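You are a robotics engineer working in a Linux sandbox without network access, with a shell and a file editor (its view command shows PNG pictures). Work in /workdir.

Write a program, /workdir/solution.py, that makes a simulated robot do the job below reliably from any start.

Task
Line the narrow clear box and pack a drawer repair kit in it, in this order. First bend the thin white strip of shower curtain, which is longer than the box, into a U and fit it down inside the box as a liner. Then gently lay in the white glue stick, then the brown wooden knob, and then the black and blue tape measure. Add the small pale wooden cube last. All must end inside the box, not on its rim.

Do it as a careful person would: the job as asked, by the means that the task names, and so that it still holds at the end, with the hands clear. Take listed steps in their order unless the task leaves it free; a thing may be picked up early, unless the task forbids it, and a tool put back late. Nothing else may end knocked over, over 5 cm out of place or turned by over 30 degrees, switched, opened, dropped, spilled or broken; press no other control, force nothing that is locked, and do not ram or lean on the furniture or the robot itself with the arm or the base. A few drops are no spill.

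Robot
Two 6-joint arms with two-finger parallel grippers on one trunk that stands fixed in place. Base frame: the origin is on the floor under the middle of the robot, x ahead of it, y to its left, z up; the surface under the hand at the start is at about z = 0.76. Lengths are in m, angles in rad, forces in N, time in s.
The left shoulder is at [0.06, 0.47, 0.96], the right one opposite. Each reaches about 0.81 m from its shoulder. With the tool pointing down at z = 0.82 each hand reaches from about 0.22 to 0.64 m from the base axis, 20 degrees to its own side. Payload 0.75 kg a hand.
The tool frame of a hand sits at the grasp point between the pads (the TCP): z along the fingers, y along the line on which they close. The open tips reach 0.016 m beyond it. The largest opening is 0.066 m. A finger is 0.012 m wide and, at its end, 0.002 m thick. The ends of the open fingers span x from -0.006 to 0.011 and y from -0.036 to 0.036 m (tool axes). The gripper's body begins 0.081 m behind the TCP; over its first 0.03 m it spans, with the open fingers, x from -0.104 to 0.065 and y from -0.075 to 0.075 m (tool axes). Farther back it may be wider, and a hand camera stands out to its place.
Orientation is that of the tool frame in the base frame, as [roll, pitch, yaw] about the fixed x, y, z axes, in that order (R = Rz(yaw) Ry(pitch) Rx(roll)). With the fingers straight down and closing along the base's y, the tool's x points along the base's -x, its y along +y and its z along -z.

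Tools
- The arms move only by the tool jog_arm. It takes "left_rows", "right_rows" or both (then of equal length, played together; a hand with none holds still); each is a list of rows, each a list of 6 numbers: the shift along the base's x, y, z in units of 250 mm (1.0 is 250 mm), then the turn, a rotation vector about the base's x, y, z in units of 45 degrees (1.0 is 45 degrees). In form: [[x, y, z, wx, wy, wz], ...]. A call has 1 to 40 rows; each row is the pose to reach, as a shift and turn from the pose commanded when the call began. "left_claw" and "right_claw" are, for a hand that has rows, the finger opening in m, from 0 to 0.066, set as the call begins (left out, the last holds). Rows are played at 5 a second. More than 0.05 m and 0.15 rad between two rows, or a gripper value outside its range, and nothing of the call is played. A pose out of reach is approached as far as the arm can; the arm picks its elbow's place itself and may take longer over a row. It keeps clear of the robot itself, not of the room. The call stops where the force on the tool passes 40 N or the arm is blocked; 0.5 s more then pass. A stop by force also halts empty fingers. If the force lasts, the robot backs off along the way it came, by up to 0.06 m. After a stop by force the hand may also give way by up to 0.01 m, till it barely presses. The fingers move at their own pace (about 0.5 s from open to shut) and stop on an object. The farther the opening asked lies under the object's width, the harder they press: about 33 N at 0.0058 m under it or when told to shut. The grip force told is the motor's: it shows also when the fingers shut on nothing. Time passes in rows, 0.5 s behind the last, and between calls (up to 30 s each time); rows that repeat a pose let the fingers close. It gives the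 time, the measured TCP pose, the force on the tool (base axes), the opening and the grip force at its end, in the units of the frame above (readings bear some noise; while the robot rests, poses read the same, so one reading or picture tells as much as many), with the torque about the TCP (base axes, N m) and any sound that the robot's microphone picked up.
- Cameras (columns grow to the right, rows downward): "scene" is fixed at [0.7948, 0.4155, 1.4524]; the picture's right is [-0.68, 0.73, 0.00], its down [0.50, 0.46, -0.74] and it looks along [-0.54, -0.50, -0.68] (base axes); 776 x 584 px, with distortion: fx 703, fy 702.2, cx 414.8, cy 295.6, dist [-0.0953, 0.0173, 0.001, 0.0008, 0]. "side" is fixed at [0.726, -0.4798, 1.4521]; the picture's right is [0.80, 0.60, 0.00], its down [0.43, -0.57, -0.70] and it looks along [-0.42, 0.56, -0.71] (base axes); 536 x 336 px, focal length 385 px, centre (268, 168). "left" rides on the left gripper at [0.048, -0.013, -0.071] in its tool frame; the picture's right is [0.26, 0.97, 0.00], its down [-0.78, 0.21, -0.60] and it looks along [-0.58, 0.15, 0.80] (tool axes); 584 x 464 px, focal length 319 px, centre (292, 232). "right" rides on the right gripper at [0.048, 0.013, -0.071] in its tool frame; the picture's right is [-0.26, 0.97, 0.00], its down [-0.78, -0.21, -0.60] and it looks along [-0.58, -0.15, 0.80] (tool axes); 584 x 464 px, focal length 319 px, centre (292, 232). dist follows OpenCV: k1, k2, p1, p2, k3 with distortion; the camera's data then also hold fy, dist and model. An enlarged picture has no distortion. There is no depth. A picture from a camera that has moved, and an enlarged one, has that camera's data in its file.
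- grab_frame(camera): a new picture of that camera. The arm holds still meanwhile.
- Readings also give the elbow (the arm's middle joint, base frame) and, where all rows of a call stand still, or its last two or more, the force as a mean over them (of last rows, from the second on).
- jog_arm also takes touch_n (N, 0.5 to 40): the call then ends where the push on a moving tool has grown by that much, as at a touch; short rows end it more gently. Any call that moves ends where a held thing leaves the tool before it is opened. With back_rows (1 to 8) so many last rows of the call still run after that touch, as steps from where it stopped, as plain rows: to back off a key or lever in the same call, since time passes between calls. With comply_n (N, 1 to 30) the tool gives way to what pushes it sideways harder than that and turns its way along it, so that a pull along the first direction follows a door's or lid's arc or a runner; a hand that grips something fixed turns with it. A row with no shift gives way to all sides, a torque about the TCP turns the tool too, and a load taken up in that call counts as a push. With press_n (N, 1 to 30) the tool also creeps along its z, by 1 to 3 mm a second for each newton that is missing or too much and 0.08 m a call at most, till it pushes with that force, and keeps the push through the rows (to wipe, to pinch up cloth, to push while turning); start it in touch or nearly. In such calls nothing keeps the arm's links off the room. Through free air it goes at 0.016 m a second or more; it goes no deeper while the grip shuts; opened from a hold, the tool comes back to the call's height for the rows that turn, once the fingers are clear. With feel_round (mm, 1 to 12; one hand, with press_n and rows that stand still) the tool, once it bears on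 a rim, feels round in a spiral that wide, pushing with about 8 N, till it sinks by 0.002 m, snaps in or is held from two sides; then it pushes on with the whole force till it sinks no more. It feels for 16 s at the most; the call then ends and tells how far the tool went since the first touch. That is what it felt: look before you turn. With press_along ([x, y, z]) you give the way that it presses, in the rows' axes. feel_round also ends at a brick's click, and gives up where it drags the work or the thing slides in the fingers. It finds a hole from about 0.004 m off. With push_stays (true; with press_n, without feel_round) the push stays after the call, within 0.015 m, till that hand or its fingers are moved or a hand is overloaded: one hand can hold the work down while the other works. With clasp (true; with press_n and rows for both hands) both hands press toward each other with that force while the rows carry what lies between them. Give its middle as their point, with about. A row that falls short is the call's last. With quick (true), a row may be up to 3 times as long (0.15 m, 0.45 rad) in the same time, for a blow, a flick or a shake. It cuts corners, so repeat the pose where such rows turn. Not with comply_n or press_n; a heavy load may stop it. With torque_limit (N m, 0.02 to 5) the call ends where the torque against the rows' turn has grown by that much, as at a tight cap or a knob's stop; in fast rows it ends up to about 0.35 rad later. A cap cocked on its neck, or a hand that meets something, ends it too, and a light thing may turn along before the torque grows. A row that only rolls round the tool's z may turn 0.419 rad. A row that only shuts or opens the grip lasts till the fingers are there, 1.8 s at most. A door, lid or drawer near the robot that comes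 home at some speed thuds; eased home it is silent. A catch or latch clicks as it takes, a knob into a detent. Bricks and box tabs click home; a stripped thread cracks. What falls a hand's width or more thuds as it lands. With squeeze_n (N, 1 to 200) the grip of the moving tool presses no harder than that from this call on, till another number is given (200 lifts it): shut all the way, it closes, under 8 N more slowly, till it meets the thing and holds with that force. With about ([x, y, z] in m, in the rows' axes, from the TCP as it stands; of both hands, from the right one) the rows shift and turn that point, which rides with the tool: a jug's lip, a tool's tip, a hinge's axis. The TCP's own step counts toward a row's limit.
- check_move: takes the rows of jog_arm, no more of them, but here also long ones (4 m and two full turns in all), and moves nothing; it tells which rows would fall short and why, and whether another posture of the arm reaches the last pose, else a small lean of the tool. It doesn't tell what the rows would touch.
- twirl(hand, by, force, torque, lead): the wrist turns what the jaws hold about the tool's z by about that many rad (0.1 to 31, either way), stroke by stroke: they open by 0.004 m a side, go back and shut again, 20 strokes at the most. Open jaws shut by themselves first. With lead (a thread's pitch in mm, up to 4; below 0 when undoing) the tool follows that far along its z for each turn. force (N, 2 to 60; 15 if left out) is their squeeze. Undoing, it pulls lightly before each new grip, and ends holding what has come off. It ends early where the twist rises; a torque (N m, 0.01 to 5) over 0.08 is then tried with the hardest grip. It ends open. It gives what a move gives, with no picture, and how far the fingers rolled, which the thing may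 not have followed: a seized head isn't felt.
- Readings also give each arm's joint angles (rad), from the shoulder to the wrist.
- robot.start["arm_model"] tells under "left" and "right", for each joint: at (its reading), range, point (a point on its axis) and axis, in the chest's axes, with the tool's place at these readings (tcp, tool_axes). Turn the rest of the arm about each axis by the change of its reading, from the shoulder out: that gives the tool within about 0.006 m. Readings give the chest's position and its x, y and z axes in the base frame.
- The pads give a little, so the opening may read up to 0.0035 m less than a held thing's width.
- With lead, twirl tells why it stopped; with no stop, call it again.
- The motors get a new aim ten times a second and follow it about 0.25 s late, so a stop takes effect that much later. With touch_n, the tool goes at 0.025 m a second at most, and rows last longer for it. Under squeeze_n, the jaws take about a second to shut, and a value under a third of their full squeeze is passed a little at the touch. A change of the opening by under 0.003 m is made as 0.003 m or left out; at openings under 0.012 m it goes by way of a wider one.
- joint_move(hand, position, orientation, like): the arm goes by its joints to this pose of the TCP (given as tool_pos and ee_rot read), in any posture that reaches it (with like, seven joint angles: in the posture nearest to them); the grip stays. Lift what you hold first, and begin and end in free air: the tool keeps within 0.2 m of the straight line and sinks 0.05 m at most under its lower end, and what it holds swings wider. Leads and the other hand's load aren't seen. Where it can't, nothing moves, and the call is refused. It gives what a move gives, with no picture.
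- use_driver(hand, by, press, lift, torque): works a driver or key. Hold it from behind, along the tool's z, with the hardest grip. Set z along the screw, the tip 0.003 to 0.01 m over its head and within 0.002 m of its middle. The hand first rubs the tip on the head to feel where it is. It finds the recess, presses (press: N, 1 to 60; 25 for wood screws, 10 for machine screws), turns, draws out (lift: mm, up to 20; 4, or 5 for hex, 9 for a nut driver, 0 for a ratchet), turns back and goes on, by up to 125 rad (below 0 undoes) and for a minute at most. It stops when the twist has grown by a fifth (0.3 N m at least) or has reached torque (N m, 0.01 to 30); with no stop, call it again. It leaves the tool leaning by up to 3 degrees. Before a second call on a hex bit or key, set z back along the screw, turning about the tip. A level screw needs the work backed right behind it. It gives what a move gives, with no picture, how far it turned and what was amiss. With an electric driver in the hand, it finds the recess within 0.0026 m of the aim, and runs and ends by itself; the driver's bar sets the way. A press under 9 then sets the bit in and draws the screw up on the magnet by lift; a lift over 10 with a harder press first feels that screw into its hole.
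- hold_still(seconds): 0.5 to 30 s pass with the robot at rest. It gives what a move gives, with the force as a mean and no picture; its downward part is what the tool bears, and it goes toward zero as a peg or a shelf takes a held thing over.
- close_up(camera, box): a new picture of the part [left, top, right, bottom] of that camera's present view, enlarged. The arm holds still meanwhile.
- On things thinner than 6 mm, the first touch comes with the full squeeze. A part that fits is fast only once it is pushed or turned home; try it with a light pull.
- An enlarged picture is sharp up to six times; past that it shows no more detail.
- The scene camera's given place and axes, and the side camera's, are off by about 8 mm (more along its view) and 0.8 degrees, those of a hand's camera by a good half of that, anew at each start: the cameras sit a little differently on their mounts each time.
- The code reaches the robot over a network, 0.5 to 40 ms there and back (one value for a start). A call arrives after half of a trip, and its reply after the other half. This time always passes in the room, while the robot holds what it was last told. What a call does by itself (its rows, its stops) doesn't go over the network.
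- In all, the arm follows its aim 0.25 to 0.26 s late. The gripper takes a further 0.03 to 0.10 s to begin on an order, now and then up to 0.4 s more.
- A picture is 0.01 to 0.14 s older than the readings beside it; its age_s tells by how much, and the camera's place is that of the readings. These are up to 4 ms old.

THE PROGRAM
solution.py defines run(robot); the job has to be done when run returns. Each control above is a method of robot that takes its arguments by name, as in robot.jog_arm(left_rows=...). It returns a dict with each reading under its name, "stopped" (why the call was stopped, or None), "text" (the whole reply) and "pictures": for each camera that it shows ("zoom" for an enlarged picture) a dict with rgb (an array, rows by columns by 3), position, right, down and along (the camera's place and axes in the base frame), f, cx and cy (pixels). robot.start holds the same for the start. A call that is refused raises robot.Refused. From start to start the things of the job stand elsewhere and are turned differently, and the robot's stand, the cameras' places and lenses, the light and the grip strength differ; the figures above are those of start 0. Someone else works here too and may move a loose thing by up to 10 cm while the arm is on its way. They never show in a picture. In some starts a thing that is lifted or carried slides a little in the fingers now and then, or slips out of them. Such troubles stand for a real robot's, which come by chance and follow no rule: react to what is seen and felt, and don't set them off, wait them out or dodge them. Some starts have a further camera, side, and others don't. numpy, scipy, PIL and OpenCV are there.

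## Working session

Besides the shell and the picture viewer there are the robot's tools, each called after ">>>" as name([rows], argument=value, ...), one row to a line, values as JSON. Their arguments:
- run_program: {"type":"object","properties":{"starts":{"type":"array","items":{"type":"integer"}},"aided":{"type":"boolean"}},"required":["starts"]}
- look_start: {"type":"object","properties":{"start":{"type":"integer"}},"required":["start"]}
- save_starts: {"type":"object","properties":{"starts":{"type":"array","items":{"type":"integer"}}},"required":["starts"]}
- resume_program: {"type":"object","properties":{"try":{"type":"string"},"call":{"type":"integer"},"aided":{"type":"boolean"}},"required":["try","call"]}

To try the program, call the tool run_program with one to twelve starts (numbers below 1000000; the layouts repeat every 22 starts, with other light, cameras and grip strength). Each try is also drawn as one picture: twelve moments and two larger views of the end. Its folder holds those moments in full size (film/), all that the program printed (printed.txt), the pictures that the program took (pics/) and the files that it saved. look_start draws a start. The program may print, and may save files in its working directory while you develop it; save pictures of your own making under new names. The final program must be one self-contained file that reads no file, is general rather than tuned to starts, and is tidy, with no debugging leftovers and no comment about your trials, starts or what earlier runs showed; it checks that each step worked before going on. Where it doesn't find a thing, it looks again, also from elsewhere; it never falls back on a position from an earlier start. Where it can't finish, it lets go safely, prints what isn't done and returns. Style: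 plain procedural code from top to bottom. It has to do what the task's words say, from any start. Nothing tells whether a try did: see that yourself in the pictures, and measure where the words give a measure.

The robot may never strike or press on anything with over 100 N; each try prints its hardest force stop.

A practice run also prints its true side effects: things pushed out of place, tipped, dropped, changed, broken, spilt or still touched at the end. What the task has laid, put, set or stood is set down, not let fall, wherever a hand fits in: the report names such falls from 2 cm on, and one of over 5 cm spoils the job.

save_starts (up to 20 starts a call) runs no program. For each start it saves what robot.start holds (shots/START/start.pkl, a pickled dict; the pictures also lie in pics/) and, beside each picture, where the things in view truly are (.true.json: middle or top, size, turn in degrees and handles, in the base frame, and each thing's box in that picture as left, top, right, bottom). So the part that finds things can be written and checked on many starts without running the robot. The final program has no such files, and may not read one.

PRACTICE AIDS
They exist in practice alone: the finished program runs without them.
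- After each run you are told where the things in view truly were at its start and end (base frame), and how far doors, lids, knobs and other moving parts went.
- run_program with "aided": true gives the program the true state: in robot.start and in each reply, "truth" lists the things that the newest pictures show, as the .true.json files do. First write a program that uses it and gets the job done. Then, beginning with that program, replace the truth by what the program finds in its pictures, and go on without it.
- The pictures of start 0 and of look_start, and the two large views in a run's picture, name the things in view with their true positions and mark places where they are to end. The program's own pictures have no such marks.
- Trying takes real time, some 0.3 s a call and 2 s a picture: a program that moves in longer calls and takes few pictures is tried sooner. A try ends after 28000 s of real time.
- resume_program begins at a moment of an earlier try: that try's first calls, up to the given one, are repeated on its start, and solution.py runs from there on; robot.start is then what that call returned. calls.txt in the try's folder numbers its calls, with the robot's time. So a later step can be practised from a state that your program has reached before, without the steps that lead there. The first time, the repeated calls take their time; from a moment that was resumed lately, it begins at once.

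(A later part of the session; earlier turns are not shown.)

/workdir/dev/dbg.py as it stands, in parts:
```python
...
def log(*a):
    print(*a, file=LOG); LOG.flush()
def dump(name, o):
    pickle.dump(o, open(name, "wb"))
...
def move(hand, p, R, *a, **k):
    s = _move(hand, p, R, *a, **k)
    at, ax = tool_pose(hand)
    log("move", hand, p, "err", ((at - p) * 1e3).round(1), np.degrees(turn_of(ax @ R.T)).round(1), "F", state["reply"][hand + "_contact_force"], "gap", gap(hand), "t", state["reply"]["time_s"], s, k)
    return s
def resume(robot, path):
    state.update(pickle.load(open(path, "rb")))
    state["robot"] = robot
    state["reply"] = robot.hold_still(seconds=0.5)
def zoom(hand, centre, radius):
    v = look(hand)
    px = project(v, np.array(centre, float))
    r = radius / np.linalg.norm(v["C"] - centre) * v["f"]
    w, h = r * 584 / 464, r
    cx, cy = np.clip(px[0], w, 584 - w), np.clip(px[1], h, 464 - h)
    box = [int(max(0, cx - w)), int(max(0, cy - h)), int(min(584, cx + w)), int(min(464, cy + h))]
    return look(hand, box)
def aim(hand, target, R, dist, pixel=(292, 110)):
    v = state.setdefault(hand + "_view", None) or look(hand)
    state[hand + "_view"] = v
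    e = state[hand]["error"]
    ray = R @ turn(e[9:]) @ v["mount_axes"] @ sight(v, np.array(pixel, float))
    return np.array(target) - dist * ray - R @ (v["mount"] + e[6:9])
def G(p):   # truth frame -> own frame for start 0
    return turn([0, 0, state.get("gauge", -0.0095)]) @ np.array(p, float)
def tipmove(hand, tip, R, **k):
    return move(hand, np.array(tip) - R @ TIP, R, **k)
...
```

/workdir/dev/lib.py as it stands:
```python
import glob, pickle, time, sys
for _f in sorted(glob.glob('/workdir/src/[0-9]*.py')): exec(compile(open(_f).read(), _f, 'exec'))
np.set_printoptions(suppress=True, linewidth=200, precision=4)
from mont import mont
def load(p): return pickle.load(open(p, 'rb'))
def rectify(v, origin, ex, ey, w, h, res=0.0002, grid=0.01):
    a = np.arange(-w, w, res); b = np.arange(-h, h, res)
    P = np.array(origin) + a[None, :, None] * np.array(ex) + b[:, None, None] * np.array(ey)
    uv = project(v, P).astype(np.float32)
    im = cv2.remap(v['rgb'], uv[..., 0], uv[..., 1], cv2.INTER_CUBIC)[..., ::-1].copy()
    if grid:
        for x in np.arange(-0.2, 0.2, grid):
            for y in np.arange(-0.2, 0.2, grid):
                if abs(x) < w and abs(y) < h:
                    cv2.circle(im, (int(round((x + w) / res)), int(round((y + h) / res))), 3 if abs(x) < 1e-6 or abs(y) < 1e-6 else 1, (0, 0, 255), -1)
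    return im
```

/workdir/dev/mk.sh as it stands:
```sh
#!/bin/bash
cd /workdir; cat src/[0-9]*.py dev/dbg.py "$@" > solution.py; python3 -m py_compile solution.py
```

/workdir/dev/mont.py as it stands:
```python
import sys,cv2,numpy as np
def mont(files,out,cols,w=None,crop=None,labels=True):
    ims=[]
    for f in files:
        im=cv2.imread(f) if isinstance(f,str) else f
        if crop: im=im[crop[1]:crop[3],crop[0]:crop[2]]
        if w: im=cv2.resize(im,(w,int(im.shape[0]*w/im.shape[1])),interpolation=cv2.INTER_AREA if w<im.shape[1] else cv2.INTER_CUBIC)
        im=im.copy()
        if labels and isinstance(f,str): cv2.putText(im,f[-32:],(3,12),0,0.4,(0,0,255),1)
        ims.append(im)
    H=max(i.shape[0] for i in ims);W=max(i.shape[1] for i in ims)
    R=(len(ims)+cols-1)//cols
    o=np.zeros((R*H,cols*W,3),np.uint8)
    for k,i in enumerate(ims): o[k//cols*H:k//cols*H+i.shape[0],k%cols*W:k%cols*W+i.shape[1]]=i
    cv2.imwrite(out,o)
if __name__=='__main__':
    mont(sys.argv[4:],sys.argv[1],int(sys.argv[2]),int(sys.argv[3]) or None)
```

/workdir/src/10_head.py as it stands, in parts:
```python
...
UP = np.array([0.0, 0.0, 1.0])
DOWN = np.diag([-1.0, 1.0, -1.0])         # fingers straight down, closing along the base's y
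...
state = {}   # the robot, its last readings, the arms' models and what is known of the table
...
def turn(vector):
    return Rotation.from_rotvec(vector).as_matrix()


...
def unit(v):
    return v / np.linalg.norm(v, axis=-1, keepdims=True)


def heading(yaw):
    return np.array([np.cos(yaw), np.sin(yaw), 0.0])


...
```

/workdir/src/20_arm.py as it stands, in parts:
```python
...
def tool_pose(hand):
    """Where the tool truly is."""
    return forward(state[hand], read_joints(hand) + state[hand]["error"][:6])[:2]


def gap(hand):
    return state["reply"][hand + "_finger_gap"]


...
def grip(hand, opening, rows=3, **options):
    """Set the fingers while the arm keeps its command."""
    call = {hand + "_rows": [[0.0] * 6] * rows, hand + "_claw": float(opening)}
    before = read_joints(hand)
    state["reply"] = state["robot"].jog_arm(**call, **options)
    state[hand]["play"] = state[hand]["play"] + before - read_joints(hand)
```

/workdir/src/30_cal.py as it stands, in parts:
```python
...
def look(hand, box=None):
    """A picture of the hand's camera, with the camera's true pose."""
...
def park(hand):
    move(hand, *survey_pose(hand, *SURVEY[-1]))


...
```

```bash
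cd /workdir/runs/009_start0; cut -c1-190 log.txt; python3 ../../dev/mont.py /tmp/m.png 5 380 s[0-9]*.png
```

```text
move right [ 0.2831 -0.2059  0.8554] err [-4.9 -4.5 -2.4] [ 0.2  0.6 -0.1] F [1.9, 1.8, 6.6] gap 0.0301 t 72.7 None {'claw': 0.03}
move right [ 0.2831 -0.2059  0.7904] err [ 0.3 -0.5  0. ] [0.1 0.2 0.5] F [3.1, 3.1, 5.5] gap 0.0301 t 74.0 None {'within': 0.002}
move right [ 0.2831 -0.2059  0.7654] err [3.  2.5 9.8] [ 0.8 -0.6 -0. ] F [-2.3, -5.8, 27.3] gap 0.0301 t 75.8 None {'step': 0.005, 'pressing': True}
gap 0.0018
pinch [[0.267, -0.185, 0.76], [0.27, -0.219, 0.761], [0.467, -0.226, 0.76], [0.465, -0.166, 0.761]] 0.769 [0.364, -0.199, 0.761] 0.96
move right [ 0.303  -0.2046  0.8354] err [-0.9  1.  -2.9] [-0.1  0.2 -0.2] F [-2.2, -1.3, -11.0] gap 0.0018 t 83.9 None {'step': 0.015}
lift [[0.287, -0.18, 0.814], [0.286, -0.223, 0.813], [0.456, -0.23, 0.76], [0.453, -0.17, 0.761]] 0.826 [0.36, -0.204, 0.779] 0.81
move right [ 0.3828 -0.1993  1.0454] err [ 4.6  4.1 -1.4] [ 0.1 -0.2  0.2] F [-13.8, -11.5, -7.9] gap 0.0018 t 87.0 None {'step': 0.02}
hang [[0.374, -0.169, 1.026], [0.372, -0.215, 1.024], [0.403, -0.235, 0.853], [0.389, -0.177, 0.849]] 1.038 [0.391, -0.2, 0.952] 0.11
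move right [0.4039 0.0699 1.0407] err [ 0.7 -2.  -5.8] [-2.6  0.2 -0.7] F [-12.9, -15.5, -4.2] gap 0.0018 t 92.3 None {'step': 0.02}
over [[0.421, 0.09, 1.041], [0.381, 0.101, 1.033], [0.353, 0.09, 0.85], [0.413, 0.092, 0.845]] 1.041 [0.391, 0.087, 0.949] 0.1
move right [0.4039 0.0699 0.9807] err [-0.2  0.1 -7.2] [-0.1  0.5  0.1] F [7.8, 8.9, 3.6] gap 0.0018 t 94.1 None {'step': 0.01}
down [[0.421, 0.093, 0.979], [0.379, 0.103, 0.971], [0.352, 0.083, 0.788], [0.412, 0.09, 0.784]] 0.979 [0.39, 0.087, 0.888] 0.09
move right [0.4036 0.0359 0.9417] err [-2.5 -0.1 -5.5] [-0.4  0.4 -0.3] F [16.5, 18.5, -1.1] gap 0.0018 t 95.9 None {'step': 0.008}
y50 [[0.42, 0.059, 0.94], [0.378, 0.068, 0.932], [0.349, 0.086, 0.76], [0.409, 0.09, 0.76]] 0.94 [0.387, 0.07, 0.853] 0.28
y50 [[0.42, 0.059, 0.94], [0.378, 0.068, 0.932], [0.349, 0.086, 0.76], [0.409, 0.09, 0.76]] 0.94 [0.387, 0.07, 0.853] 0.28
move right [0.4033 0.0082 0.9033] err [-0.1 -2.1  9.1] [ 0.5 -0.3  0.3] F [-2.2, 0.0, 3.1] gap 0.0018 t 97.8 None {'step': 0.008}
y20 [[0.423, 0.029, 0.913], [0.38, 0.037, 0.903], [0.352, 0.09, 0.76], [0.411, 0.082, 0.76]] 0.913 [0.391, 0.057, 0.839] 0.45
y20 [[0.422, 0.029, 0.913], [0.38, 0.037, 0.903], [0.352, 0.09, 0.76], [0.411, 0.082, 0.76]] 0.913 [0.391, 0.057, 0.839] 0.45
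move right [ 0.403  -0.0193  0.8744] err [-0.4  0.5  0.9] [ 0.  -0.1  0.1] F [-12.8, -15.7, 0.1] gap 0.0018 t 99.6 None {'step': 0.008}
y-10 [[0.422, 0.004, 0.872], [0.38, 0.01, 0.861], [0.353, 0.09, 0.76], [0.412, 0.081, 0.76]] 0.873 [0.391, 0.046, 0.822] 0.58
y-10 [[0.422, 0.004, 0.872], [0.381, 0.01, 0.861], [0.353, 0.09, 0.76], [0.412, 0.081, 0.76]] 0.873 [0.391, 0.046, 0.822] 0.58
move right [ 0.4028 -0.0466  0.8452] err [0.3 0.4 0.8] [ 0.2 -0.   0.1] F [-8.0, -9.2, 2.3] gap 0.0018 t 101.4 None {'step': 0.008}
y-40 [[0.424, -0.024, 0.839], [0.382, -0.02, 0.827], [0.373, 0.077, 0.825], [0.433, 0.073, 0.827]] 0.842 [0.398, 0.005, 0.802] 0.59
y-40 [[0.424, -0.024, 0.839], [0.382, -0.02, 0.827], [0.372, 0.049, 0.817], [0.431, 0.052, 0.817]] 0.842 [0.398, 0.0, 0.794] 0.47
move right [ 0.4026 -0.0618  0.8204] err [-0.9 -2.3  0.3] [-0.1  0.4  0.2] F [-14.3, -18.7, -0.3] gap 0.0018 t 103.3 None {'step': 0.008}
y-58 [[0.423, -0.044, 0.811], [0.381, -0.042, 0.798], [0.378, 0.069, 0.804], [0.434, 0.057, 0.804]] 0.816 [0.4, -0.008, 0.78] 0.66
y-58 [[0.423, -0.044, 0.811], [0.381, -0.042, 0.798], [0.378, 0.069, 0.804], [0.434, 0.057, 0.804]] 0.816 [0.4, -0.008, 0.78] 0.66
move right [ 0.4026 -0.0618  0.8004] err [-0.6 -0.2  0.5] [-0.2 -0.2  0.2] F [0.9, 0.5, 5.4] gap 0.0018 t 104.9 None {'step': 0.005}
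low [[0.423, -0.041, 0.79], [0.381, -0.039, 0.778], [0.373, 0.065, 0.815], [0.432, 0.06, 0.814]] 0.815 [0.399, 0.0, 0.776] 0.64
open [[0.425, -0.044, 0.797], [0.377, -0.04, 0.79], [0.371, 0.055, 0.816], [0.431, 0.051, 0.815]] 0.816 [0.398, -0.008, 0.777] 0.62
move right [ 0.4027 -0.0538  0.8954] err [ -0.   2. -10.] [-0.7  0.7 -0. ] F [-1.6, -0.8, -8.6] gap 0.0147 t 109.5 None {'step': 0.008}
up [[0.421, -0.063, 0.813], [0.375, -0.052, 0.804], [0.371, 0.055, 0.816], [0.43, 0.052, 0.814]] 0.816 [0.398, -0.01, 0.778] 0.65
up [[0.421, -0.063, 0.813], [0.375, -0.052, 0.804], [0.371, 0.055, 0.816], [0.43, 0.052, 0.814]] 0.816 [0.398, -0.01, 0.778] 0.65
```

View /tmp/m.png

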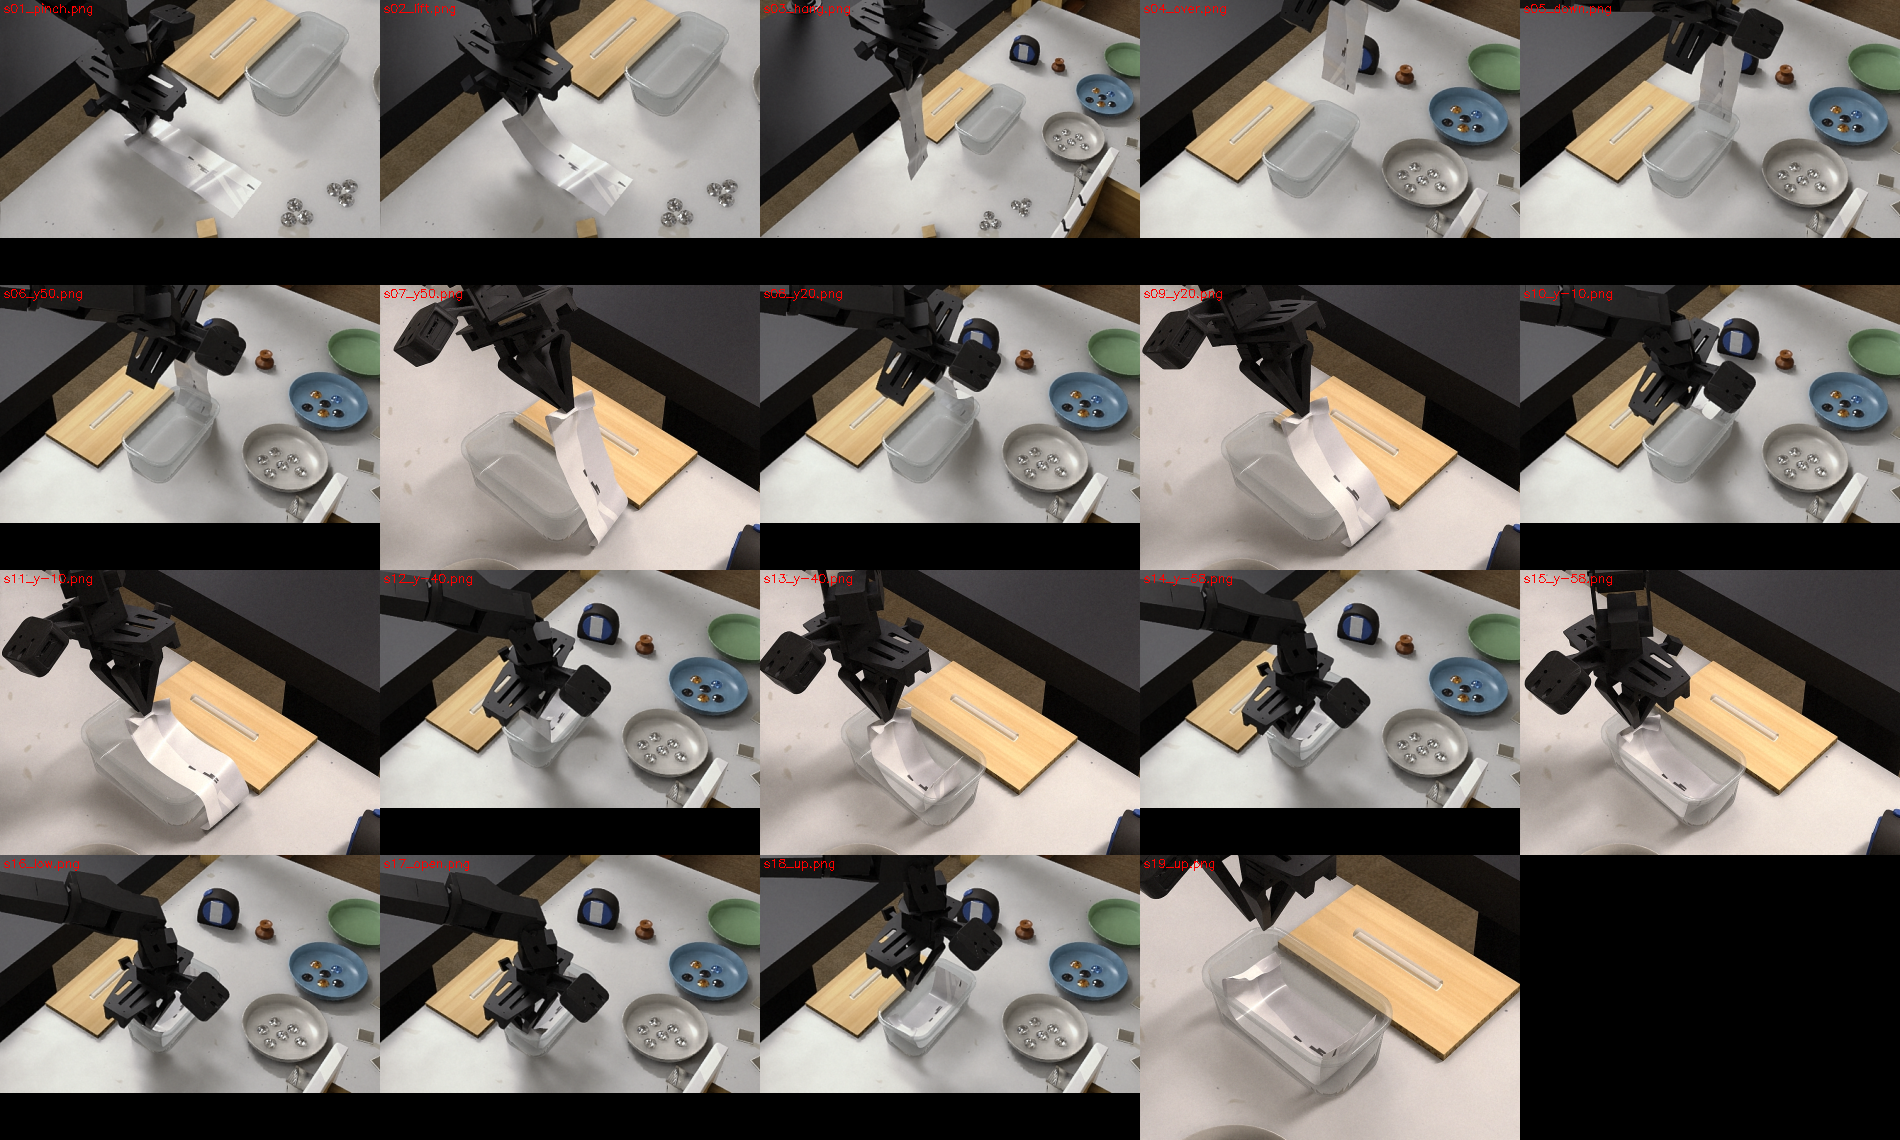

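```bash
cd /workdir/runs/009_start0; python3 ../../dev/mont.py /tmp/m.png 3 640 s07*.png s11*.png s13*.png s15*.png s18*.png s19*.png; cat calls.txt | sed -n 70,120p | tr '\n' ';'
```

```text
70 65.9 s grab_frame;71 67.7 s jog_arm;72 68.7 s hold_still;73 68.8 s grab_frame;74 69.8 s hold_still;75 72.7 s jog_arm;76 74.0 s jog_arm;77 75.8 s jog_arm;78 82.3 s jog_arm;79 82.4 s close_up;80 83.9 s jog_arm;81 84.0 s close_up;82 87.0 s jog_arm;83 87.0 s close_up;84 92.3 s jog_arm;85 92.4 s close_up;86 94.1 s jog_arm;87 94.2 s close_up;88 95.9 s jog_arm;89 95.9 s close_up;90 96.0 s close_up;91 97.8 s jog_arm;92 97.8 s close_up;93 97.8 s close_up;94 99.6 s jog_arm;95 99.6 s close_up;96 99.7 s close_up;97 101.4 s jog_arm;98 101.5 s close_up;99 101.5 s close_up;100 103.3 s jog_arm;101 103.3 s close_up;102 103.3 s close_up;103 104.9 s jog_arm;104 104.9 s close_up;105 106.3 s jog_arm;106 106.3 s close_up;107 109.5 s jog_arm;108 109.5 s close_up;109 109.6 s close_up;
```

View /tmp/m.png

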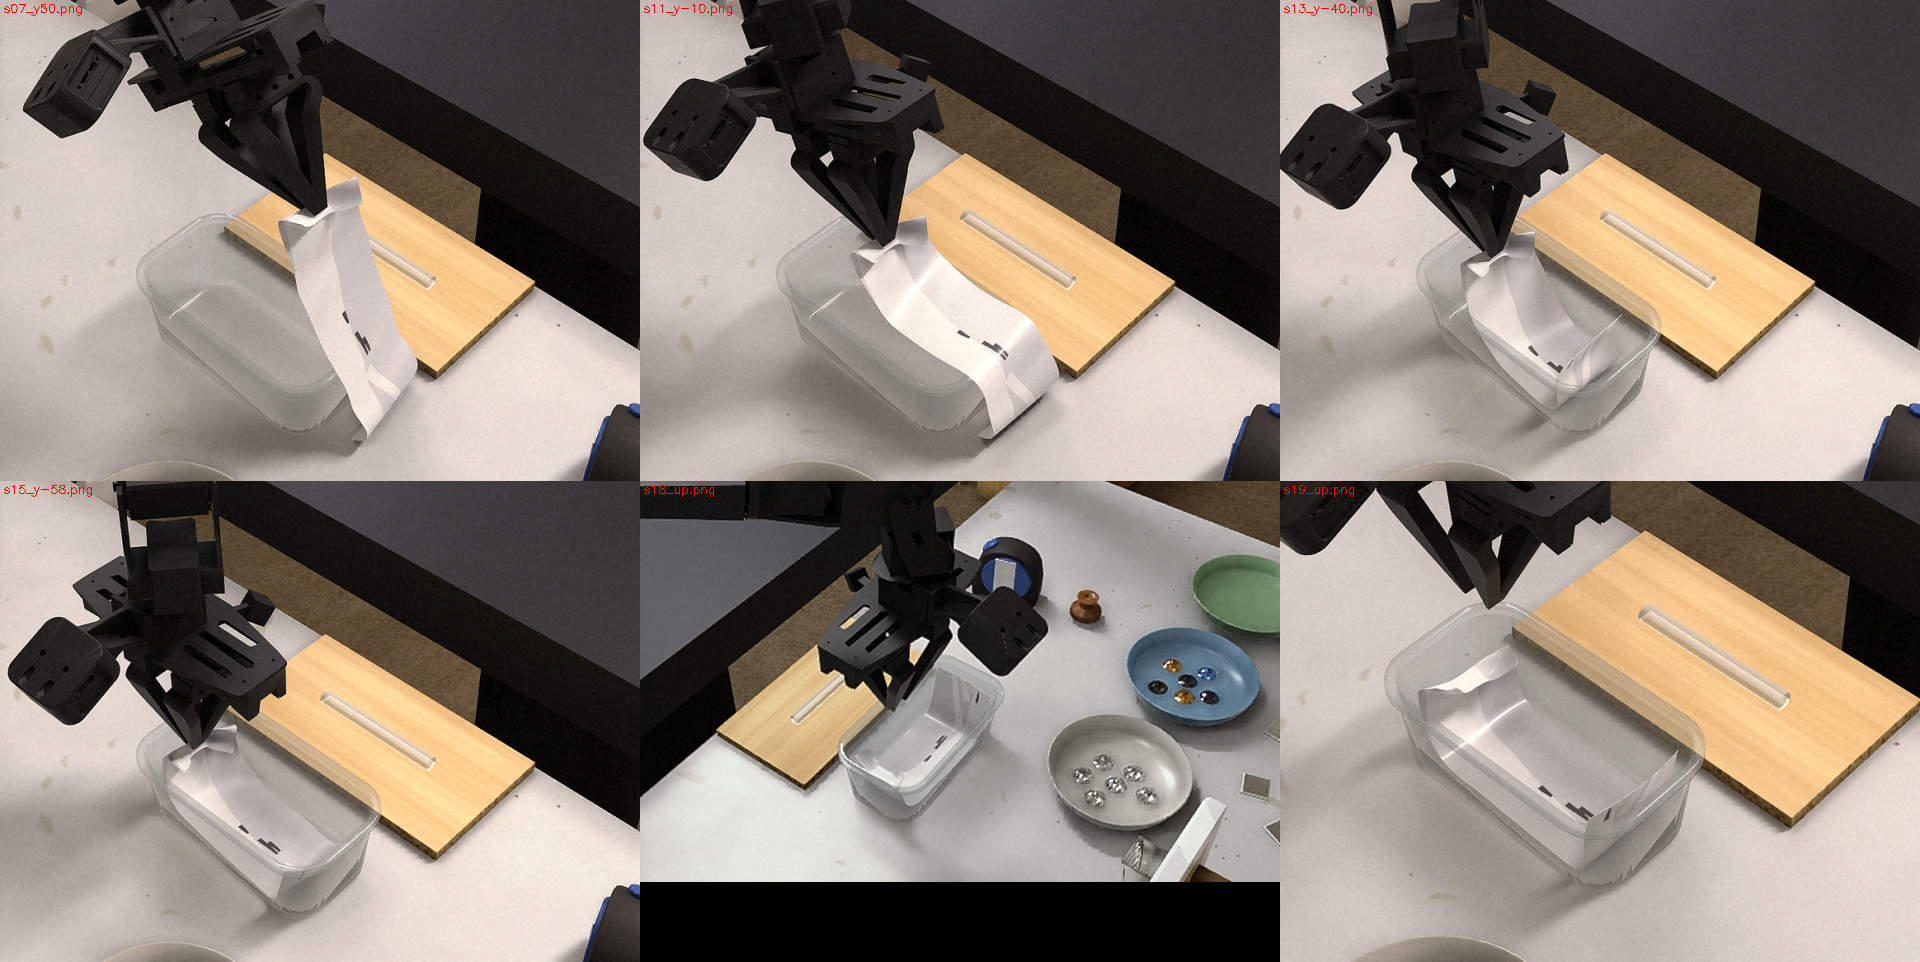

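```bash
cd /workdir; cat > dev/e8.py <<'EOF'
def run(robot):
    resume(robot, "/workdir/runs/007_start0/state.pkl")
    out = []
    Y = lambda a: turn([0, a, 0]); X = lambda a: turn([a, 0, 0]); Z = lambda a: turn([0, 0, a])
    P = np.array([0.36, -0.12, 0.92])
    RL = X(-1.5) @ Z(-1.57) @ DOWN
    move("left", aim("left", P + 0.06 * UP, RL, 0.45), RL)
    for R, claw in ((Z(1.57) @ DOWN, 0.02), (DOWN, 0.02), (Z(-1.57) @ DOWN, 0.066)):
        move("right", P, R, claw=claw, within=0.003)
        v = zoom("left", P + 0.07 * UP, 0.12); v["tool"] = tool_pose("right"); out.append(v)
    dump("zooms.pkl", out)
EOF
dev/mk.sh dev/e8.py
```

```text
(no output)
```

>>> resume_program(try="007_start0", call=73)

```text
start 0: the program ran to its end; ended at 93 s after 21 calls; force stops 0; side effects: none; picture: runs/010_start0/film.png
truly, at the start (base frame, m): shower curtain scrap middle [0.37, -0.2, 0.761], its own corners [[0.264, -0.178, 0.76], [0.268, -0.238, 0.76], [0.476, -0.222, 0.76], [0.472, -0.162, 0.76]], 100% lying open; ring box top [0.4, 0.0, 0.764], turned -90.0 degrees; glue stick middle [0.28, 0.0, 0.774], turned 0.0 degrees; old wooden knob middle [0.42, 0.259, 0.773], turned -31.0 degrees; tape measure middle [0.333, 0.239, 0.793], turned -162.0 degrees; wooden block middle [0.459, -0.262, 0.772], turned -40.0 degrees; ring box middle [0.4, 0.0, 0.79], turned -90.0 degrees; trial board middle [0.28, 0.0, 0.764], turned -90.0 degrees; gem cluster middle [0.524, -0.178, 0.763], turned -15.0 degrees; gem cluster middle [0.552, -0.116, 0.763], turned -70.0 degrees; clear gem middle [0.528, 0.063, 0.767], turned -137.0 degrees; clear gem middle [0.549, 0.047, 0.767], turned -8.0 degrees; gem cluster middle [0.537, -0.337, 0.763], turned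 40.0 degrees; clear gem middle [0.536, 0.088, 0.767], turned 155.0 degrees; white dish middle [0.555, 0.075, 0.773], turned -90.0 degrees; clear gem middle [0.557, 0.071, 0.767], turned -133.0 degrees
truly, at the end (base frame, m): shower curtain scrap middle [0.37, -0.2, 0.761], its own corners [[0.264, -0.178, 0.76], [0.268, -0.238, 0.76], [0.476, -0.222, 0.76], [0.472, -0.162, 0.76]], 100% lying open; ring box top [0.4, 0.0, 0.764], turned -90.0 degrees; glue stick middle [0.28, 0.0, 0.774], turned 0.0 degrees; old wooden knob middle [0.42, 0.259, 0.773], turned -31.0 degrees; tape measure middle [0.333, 0.239, 0.793], turned -162.0 degrees; wooden block middle [0.459, -0.262, 0.772], turned -40.0 degrees; ring box middle [0.4, 0.0, 0.79], turned -90.0 degrees; trial board middle [0.28, 0.0, 0.764], turned -90.0 degrees; gem cluster middle [0.524, -0.178, 0.763], turned -15.0 degrees; orange gem middle [0.53, 0.242, 0.767], turned 91.0 degrees; gem cluster middle [0.552, -0.116, 0.763], turned -70.0 degrees; black gem middle [0.532, 0.205, 0.767], turned 67.0 degrees; black gem middle [0.552, 0.231, 0.767], turned -136.0 degrees; blue dish middle [0.555, 0.225, 0.773], turned -90.0 degrees; orange gem middle [0.559, 0.209, 0.767], turned -83.0 degrees; blue gem middle [0.563, 0.252, 0.767], turned -90.0 degrees
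```

```bash
cd /workdir; cat > /tmp/a.py <<'EOF'
import sys; sys.path.insert(0,'/workdir/dev')
from lib import *
Z = load('/workdir/runs/010_start0/zooms.pkl')
ims=[]
for v,ax in zip(Z,(1,0,1)):
    p,R=v['tool']; print(v['C'],(v['C']-p)@R)
    im=rectify(v,p-R[:,2]*0.07,R[:,ax],R[:,2],0.12,0.10,0.00026,0)
    im=(255*(im/255.)**0.55).astype(np.uint8)
    for x in np.arange(-0.11,0.12,0.01):
        for y in np.arange(-0.09,0.1,0.01):
            cv2.circle(im,(int((x+0.12)/0.00026),int((y+0.1)/0.00026)),3 if abs(x)<1e-6 or abs(y-0.07)<1e-6 else 1,(0,0,255),-1)
    ims.append(im)
mont(ims,'/tmp/m.png',2)
EOF
python3 /tmp/a.py
```

```text
[0.3289 0.3196 0.8896] [-0.4384  0.0298  0.0296]
[0.3293 0.3194 0.8895] [0.032  0.4374 0.0293]
[0.3294 0.3195 0.8894] [ 0.4411 -0.0303  0.0229]
```

View /tmp/m.png

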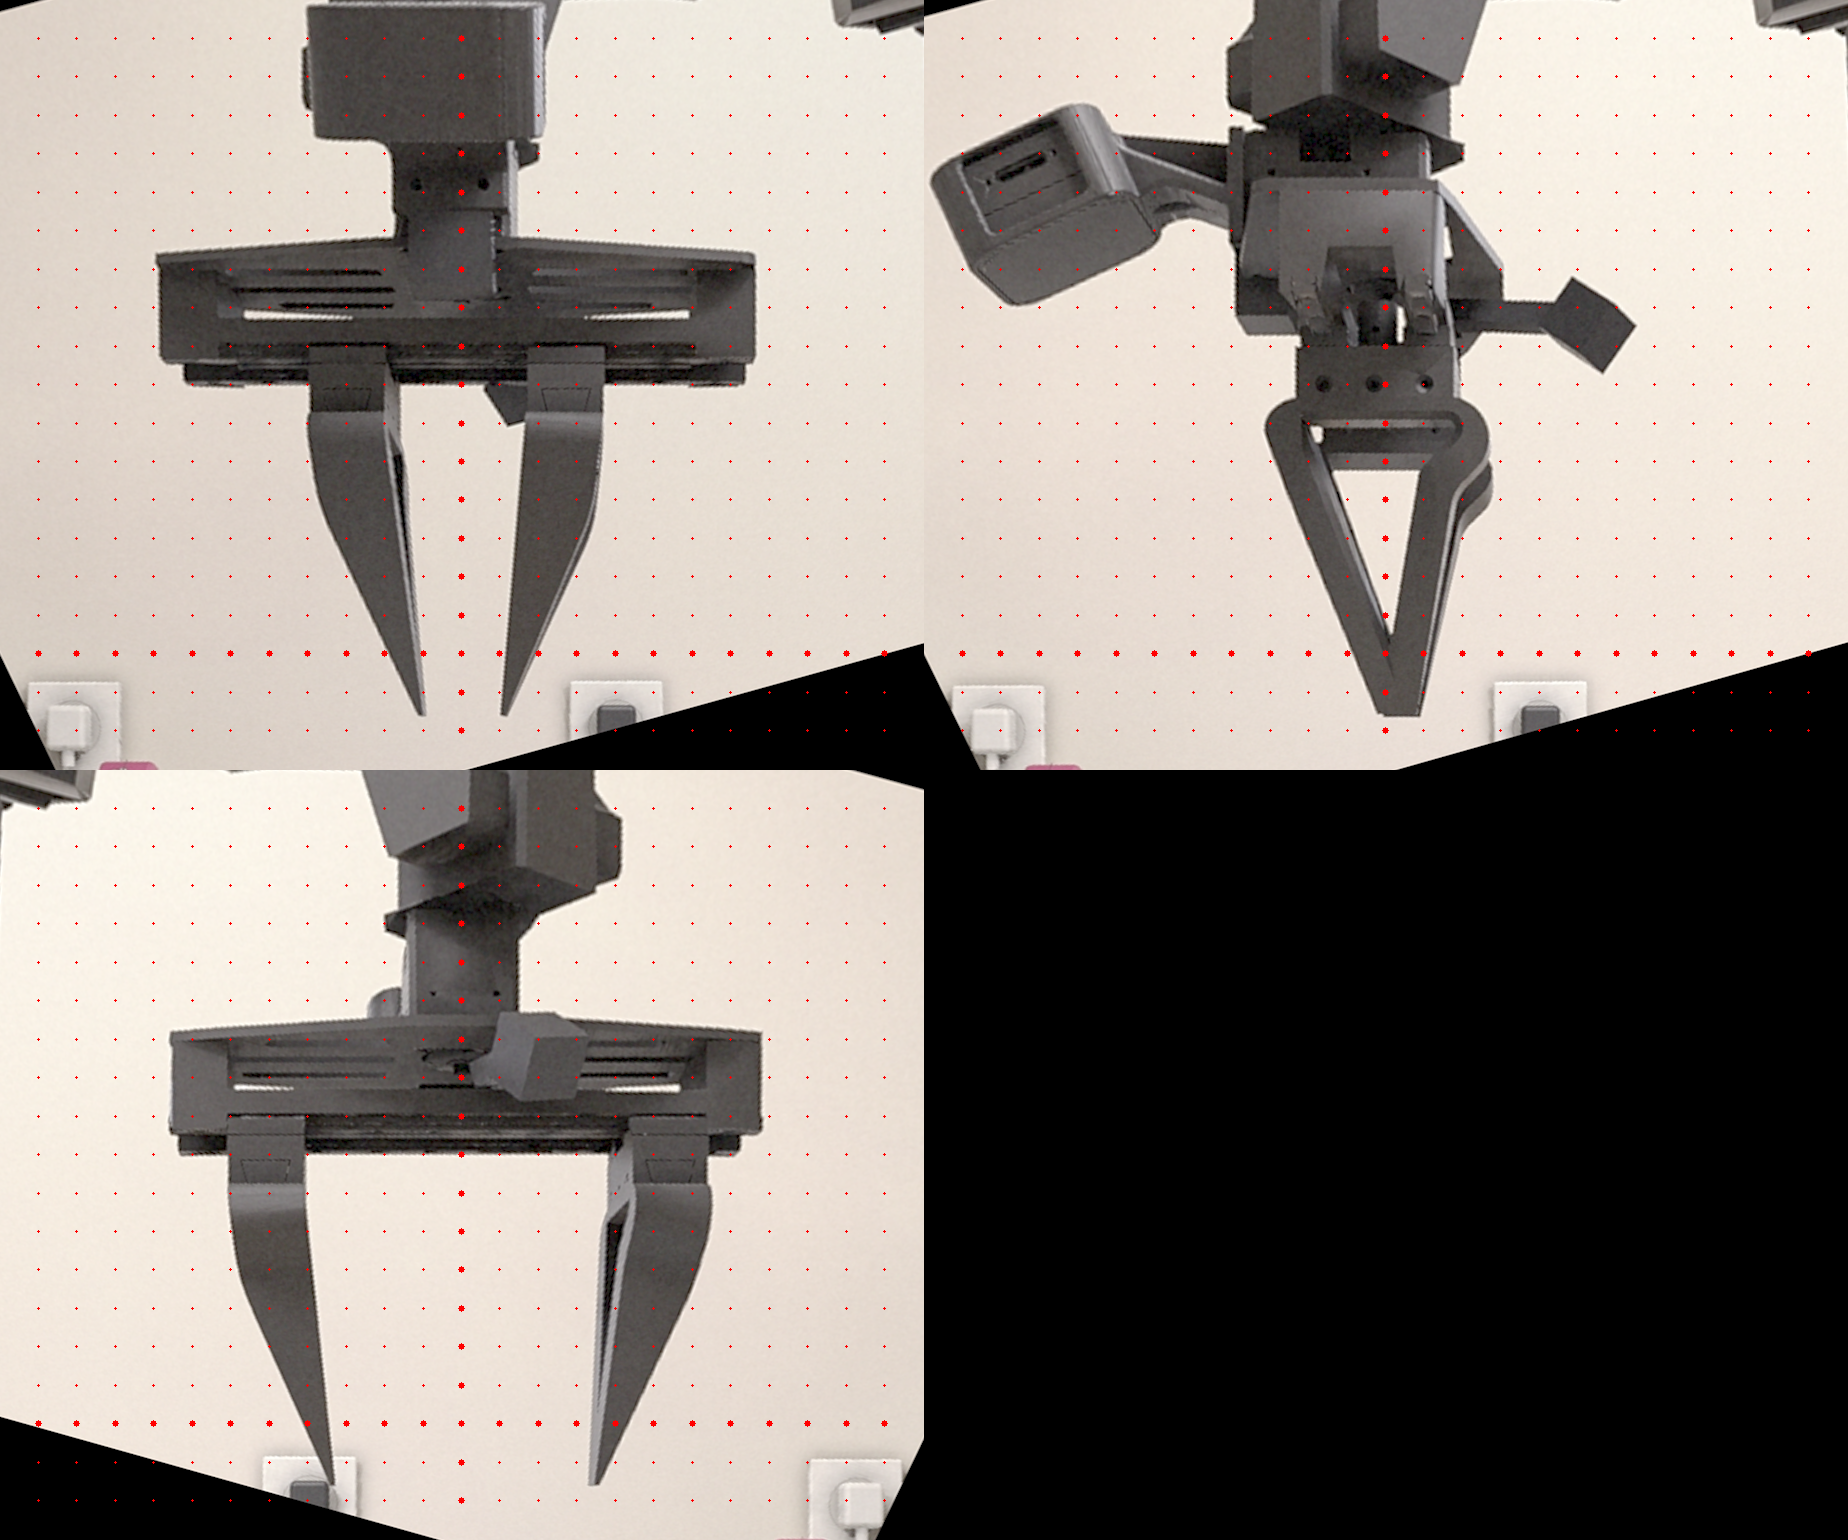

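```bash
cd /workdir; cat >> dev/dbg.py <<'EOF'
def axes(close, side, lean=0.0, roll=0.0):
    """tool axes: camera side toward `side`, leaning that way by lean; rolled about the tool's x"""
    x = unit(np.array(side, float)); R = np.array([x, np.cross(-UP, x), -UP]).T
    return R @ turn([0, -lean, 0]) @ turn([roll, 0, 0])
def things(r):
    for t in r.get("truth", []):
        if t["name"] in ("glue stick", "old wooden knob", "tape measure", "wooden block", "ring box") and "centre" in t:
            log("   ", t["name"], t["centre"], t["yaw"], t["tilt"], t["foot_top_z"])
def shot2(tag, box=(290, 250, 510, 440)):
    r = state["robot"].close_up(camera="scene", box=list(box))
    state["n"] = state.get("n", 0) + 1
    cv2.imwrite("s%02d_%s.png" % (state["n"], tag), np.asarray(r["pictures"]["zoom"]["rgb"])[..., ::-1])
    log(tag); things(r)
    for t in r.get("truth", []):
        if t["name"] == "shower curtain scrap": log("    strip", t["own_corners"], t["top_z"])
def hshot(tag, hand):
    v = look(hand); state["n"] = state.get("n", 0) + 1
    cv2.imwrite("s%02d_%s.png" % (state["n"], tag), v["rgb"][..., ::-1]); dump("s%02d_%s.pkl" % (state["n"], tag), v)
    return v
EOF
cat > dev/e9.py <<'EOF'
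def run(robot):
    resume(robot, "/workdir/runs/007_start0/state.pkl")
    T = state["table"]; g = -0.0095
    def P(x, y, z): p = G([x, y, 0]); p[2] = T + z; return p
    B = P(0.399, -0.009, 0); u = heading(np.radians(91) + g); n = np.cross(u, UP)
    h = "right"
    R = axes(None, -heading(np.pi / 2 + g))
    print(R)
    tipmove(h, P(0.3, -0.05, 0.16), R, claw=0.03)
    s = P(0.28, 0, 0.0115)
    tipmove(h, s + 0.06 * UP, R); hshot("hover", h)
    tipmove(h, s + 0.02 * UP, R, within=0.0015, step=0.015)
    tipmove(h, s, R, within=0.001, step=0.008)
    grip(h, 0.0, 5); log("gap", gap(h)); 
    tipmove(h, s + 0.09 * UP, R, step=0.02); hshot("held", h); shot2("held")
    R2 = turn(-u * np.radians(15)) @ axes(None, -u)
    d = B + 0.018 * n + 0.0075 * UP
    tipmove(h, d + 0.08 * UP - 0.01 * n, R2, within=0.002); hshot("over", h)
    tipmove(h, d + 0.02 * UP - 0.003 * n, R2, within=0.0015, step=0.012)
    tipmove(h, d, R2, step=0.006); shot2("down")
    grip(h, 0.015, 4); shot2("open")
    tipmove(h, d - 0.10 * R2[:, 2], R2, step=0.012); shot2("up"); hshot("after", h)
    park(h)
    h = "left"
    R = axes(None, u, 0.25)
    s = P(0.42, 0.259, 0.017)
    tipmove(h, s + 0.12 * UP, R, claw=0.045)
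    tipmove(h, s + 0.03 * UP, R, within=0.0015, step=0.015)
    tipmove(h, s, R, within=0.001, step=0.008)
    grip(h, 0.0, 5); log("gap", gap(h))
    tipmove(h, s + 0.10 * UP, R, step=0.02); hshot("held", h); shot2("held", (440, 380, 660, 570))
    d = B - 0.006 * n + 0.036 * u + 0.022 * UP
    tipmove(h, d + 0.08 * UP, R, within=0.002); hshot("over", h)
    tipmove(h, d + 0.02 * UP, R, within=0.0015, step=0.012)
    tipmove(h, d, R, step=0.006); shot2("down")
    grip(h, 0.027, 4); shot2("open")
    tipmove(h, d + 0.10 * UP, R, step=0.012); shot2("up"); hshot("after", h)
    a = heading(np.radians(-162) + g)
    R = axes(None, a, 0.4)
    s = P(0.333, 0.239, 0.038)
    tipmove(h, s + 0.12 * UP, R, claw=0.055)
    tipmove(h, s + 0.045 * UP, R, within=0.0015, step=0.015)
    tipmove(h, s, R, within=0.001, step=0.008)
    grip(h, 0.0, 5); log("gap", gap(h))
    tipmove(h, s + 0.09 * UP, R, step=0.02); hshot("held", h); shot2("held", (440, 300, 660, 490))
    R = axes(None, u, 0.4)
    d = B - 0.007 * n - 0.021 * u + 0.043 * UP
    tipmove(h, d + 0.085 * UP, R, within=0.002); hshot("over", h)
    tipmove(h, d + 0.02 * UP, R, within=0.0015, step=0.012)
    tipmove(h, d, R, step=0.006); shot2("down")
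    grip(h, 0.040, 4); shot2("open")
    tipmove(h, d + 0.10 * UP, R, step=0.012); shot2("up"); hshot("after", h)
    park(h); shot2("end")
EOF
dev/mk.sh dev/e9.py
```

```text
(no output)
```

>>> resume_program(try="009_start0", call=109, aided=true)

```text
start 0: the program ran to its end; ended at 200 s after 83 calls; force stops 0; side effects: none; picture: runs/011_start0/film.png
truly, at the start (base frame, m): shower curtain scrap middle [0.37, -0.2, 0.761], its own corners [[0.264, -0.178, 0.76], [0.268, -0.238, 0.76], [0.476, -0.222, 0.76], [0.472, -0.162, 0.76]], 100% lying open; ring box top [0.4, 0.0, 0.764], turned -90.0 degrees; glue stick middle [0.28, 0.0, 0.774], turned 0.0 degrees; old wooden knob middle [0.42, 0.259, 0.773], turned -31.0 degrees; tape measure middle [0.333, 0.239, 0.793], turned -162.0 degrees; wooden block middle [0.459, -0.262, 0.772], turned -40.0 degrees; ring box middle [0.4, 0.0, 0.79], turned -90.0 degrees; trial board middle [0.28, 0.0, 0.764], turned -90.0 degrees; gem cluster middle [0.524, -0.178, 0.763], turned -15.0 degrees; gem cluster middle [0.552, -0.116, 0.763], turned -70.0 degrees; clear gem middle [0.528, 0.063, 0.767], turned -137.0 degrees; clear gem middle [0.549, 0.047, 0.767], turned -8.0 degrees; gem cluster middle [0.537, -0.337, 0.763], turned 40.0 degrees; clear gem middle [0.536, 0.088, 0.767], turned 155.0 degrees; white dish middle [0.555, 0.075, 0.773], turned -90.0 degrees; clear gem middle [0.557, 0.071, 0.767], turned -133.0 degrees
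truly, at the end (base frame, m): shower curtain scrap middle [0.393, -0.003, 0.773], its own corners [[0.418, -0.054, 0.776], [0.373, -0.06, 0.767], [0.362, 0.062, 0.814], [0.421, 0.062, 0.813]], 68% lying open; ring box top [0.393, -0.001, 0.764], turned -87.0 degrees; glue stick middle [0.415, -0.002, 0.77], turned 1.0 degrees; old wooden knob middle [0.39, 0.032, 0.778], turned -27.0 degrees; tape measure middle [0.394, -0.03, 0.798], turned 91.0 degrees; wooden block middle [0.459, -0.262, 0.772], turned -40.0 degrees; ring box middle [0.393, -0.001, 0.79], turned -87.0 degrees; gem cluster middle [0.537, -0.337, 0.763], turned 40.0 degrees; green dish middle [0.555, 0.375, 0.773], turned -90.0 degrees; orange gem middle [0.53, 0.242, 0.767], turned 91.0 degrees; gem cluster middle [0.562, -0.395, 0.763], turned -82.0 degrees; black gem middle [0.532, 0.205, 0.767], turned 67.0 degrees; black gem middle [0.552, 0.231, 0.767], turned -136.0 degrees; blue gem middle [0.563, 0.252, 0.767], turned -90.0 degrees; gem cluster middle [0.524, -0.178, 0.763], turned -15.0 degrees; blue dish middle [0.555, 0.225, 0.773], turned -90.0 degrees
[[-0.0095 -1.      0.    ]
 [-1.      0.0095  0.    ]
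 [ 0.      0.     -1.    ]]
```

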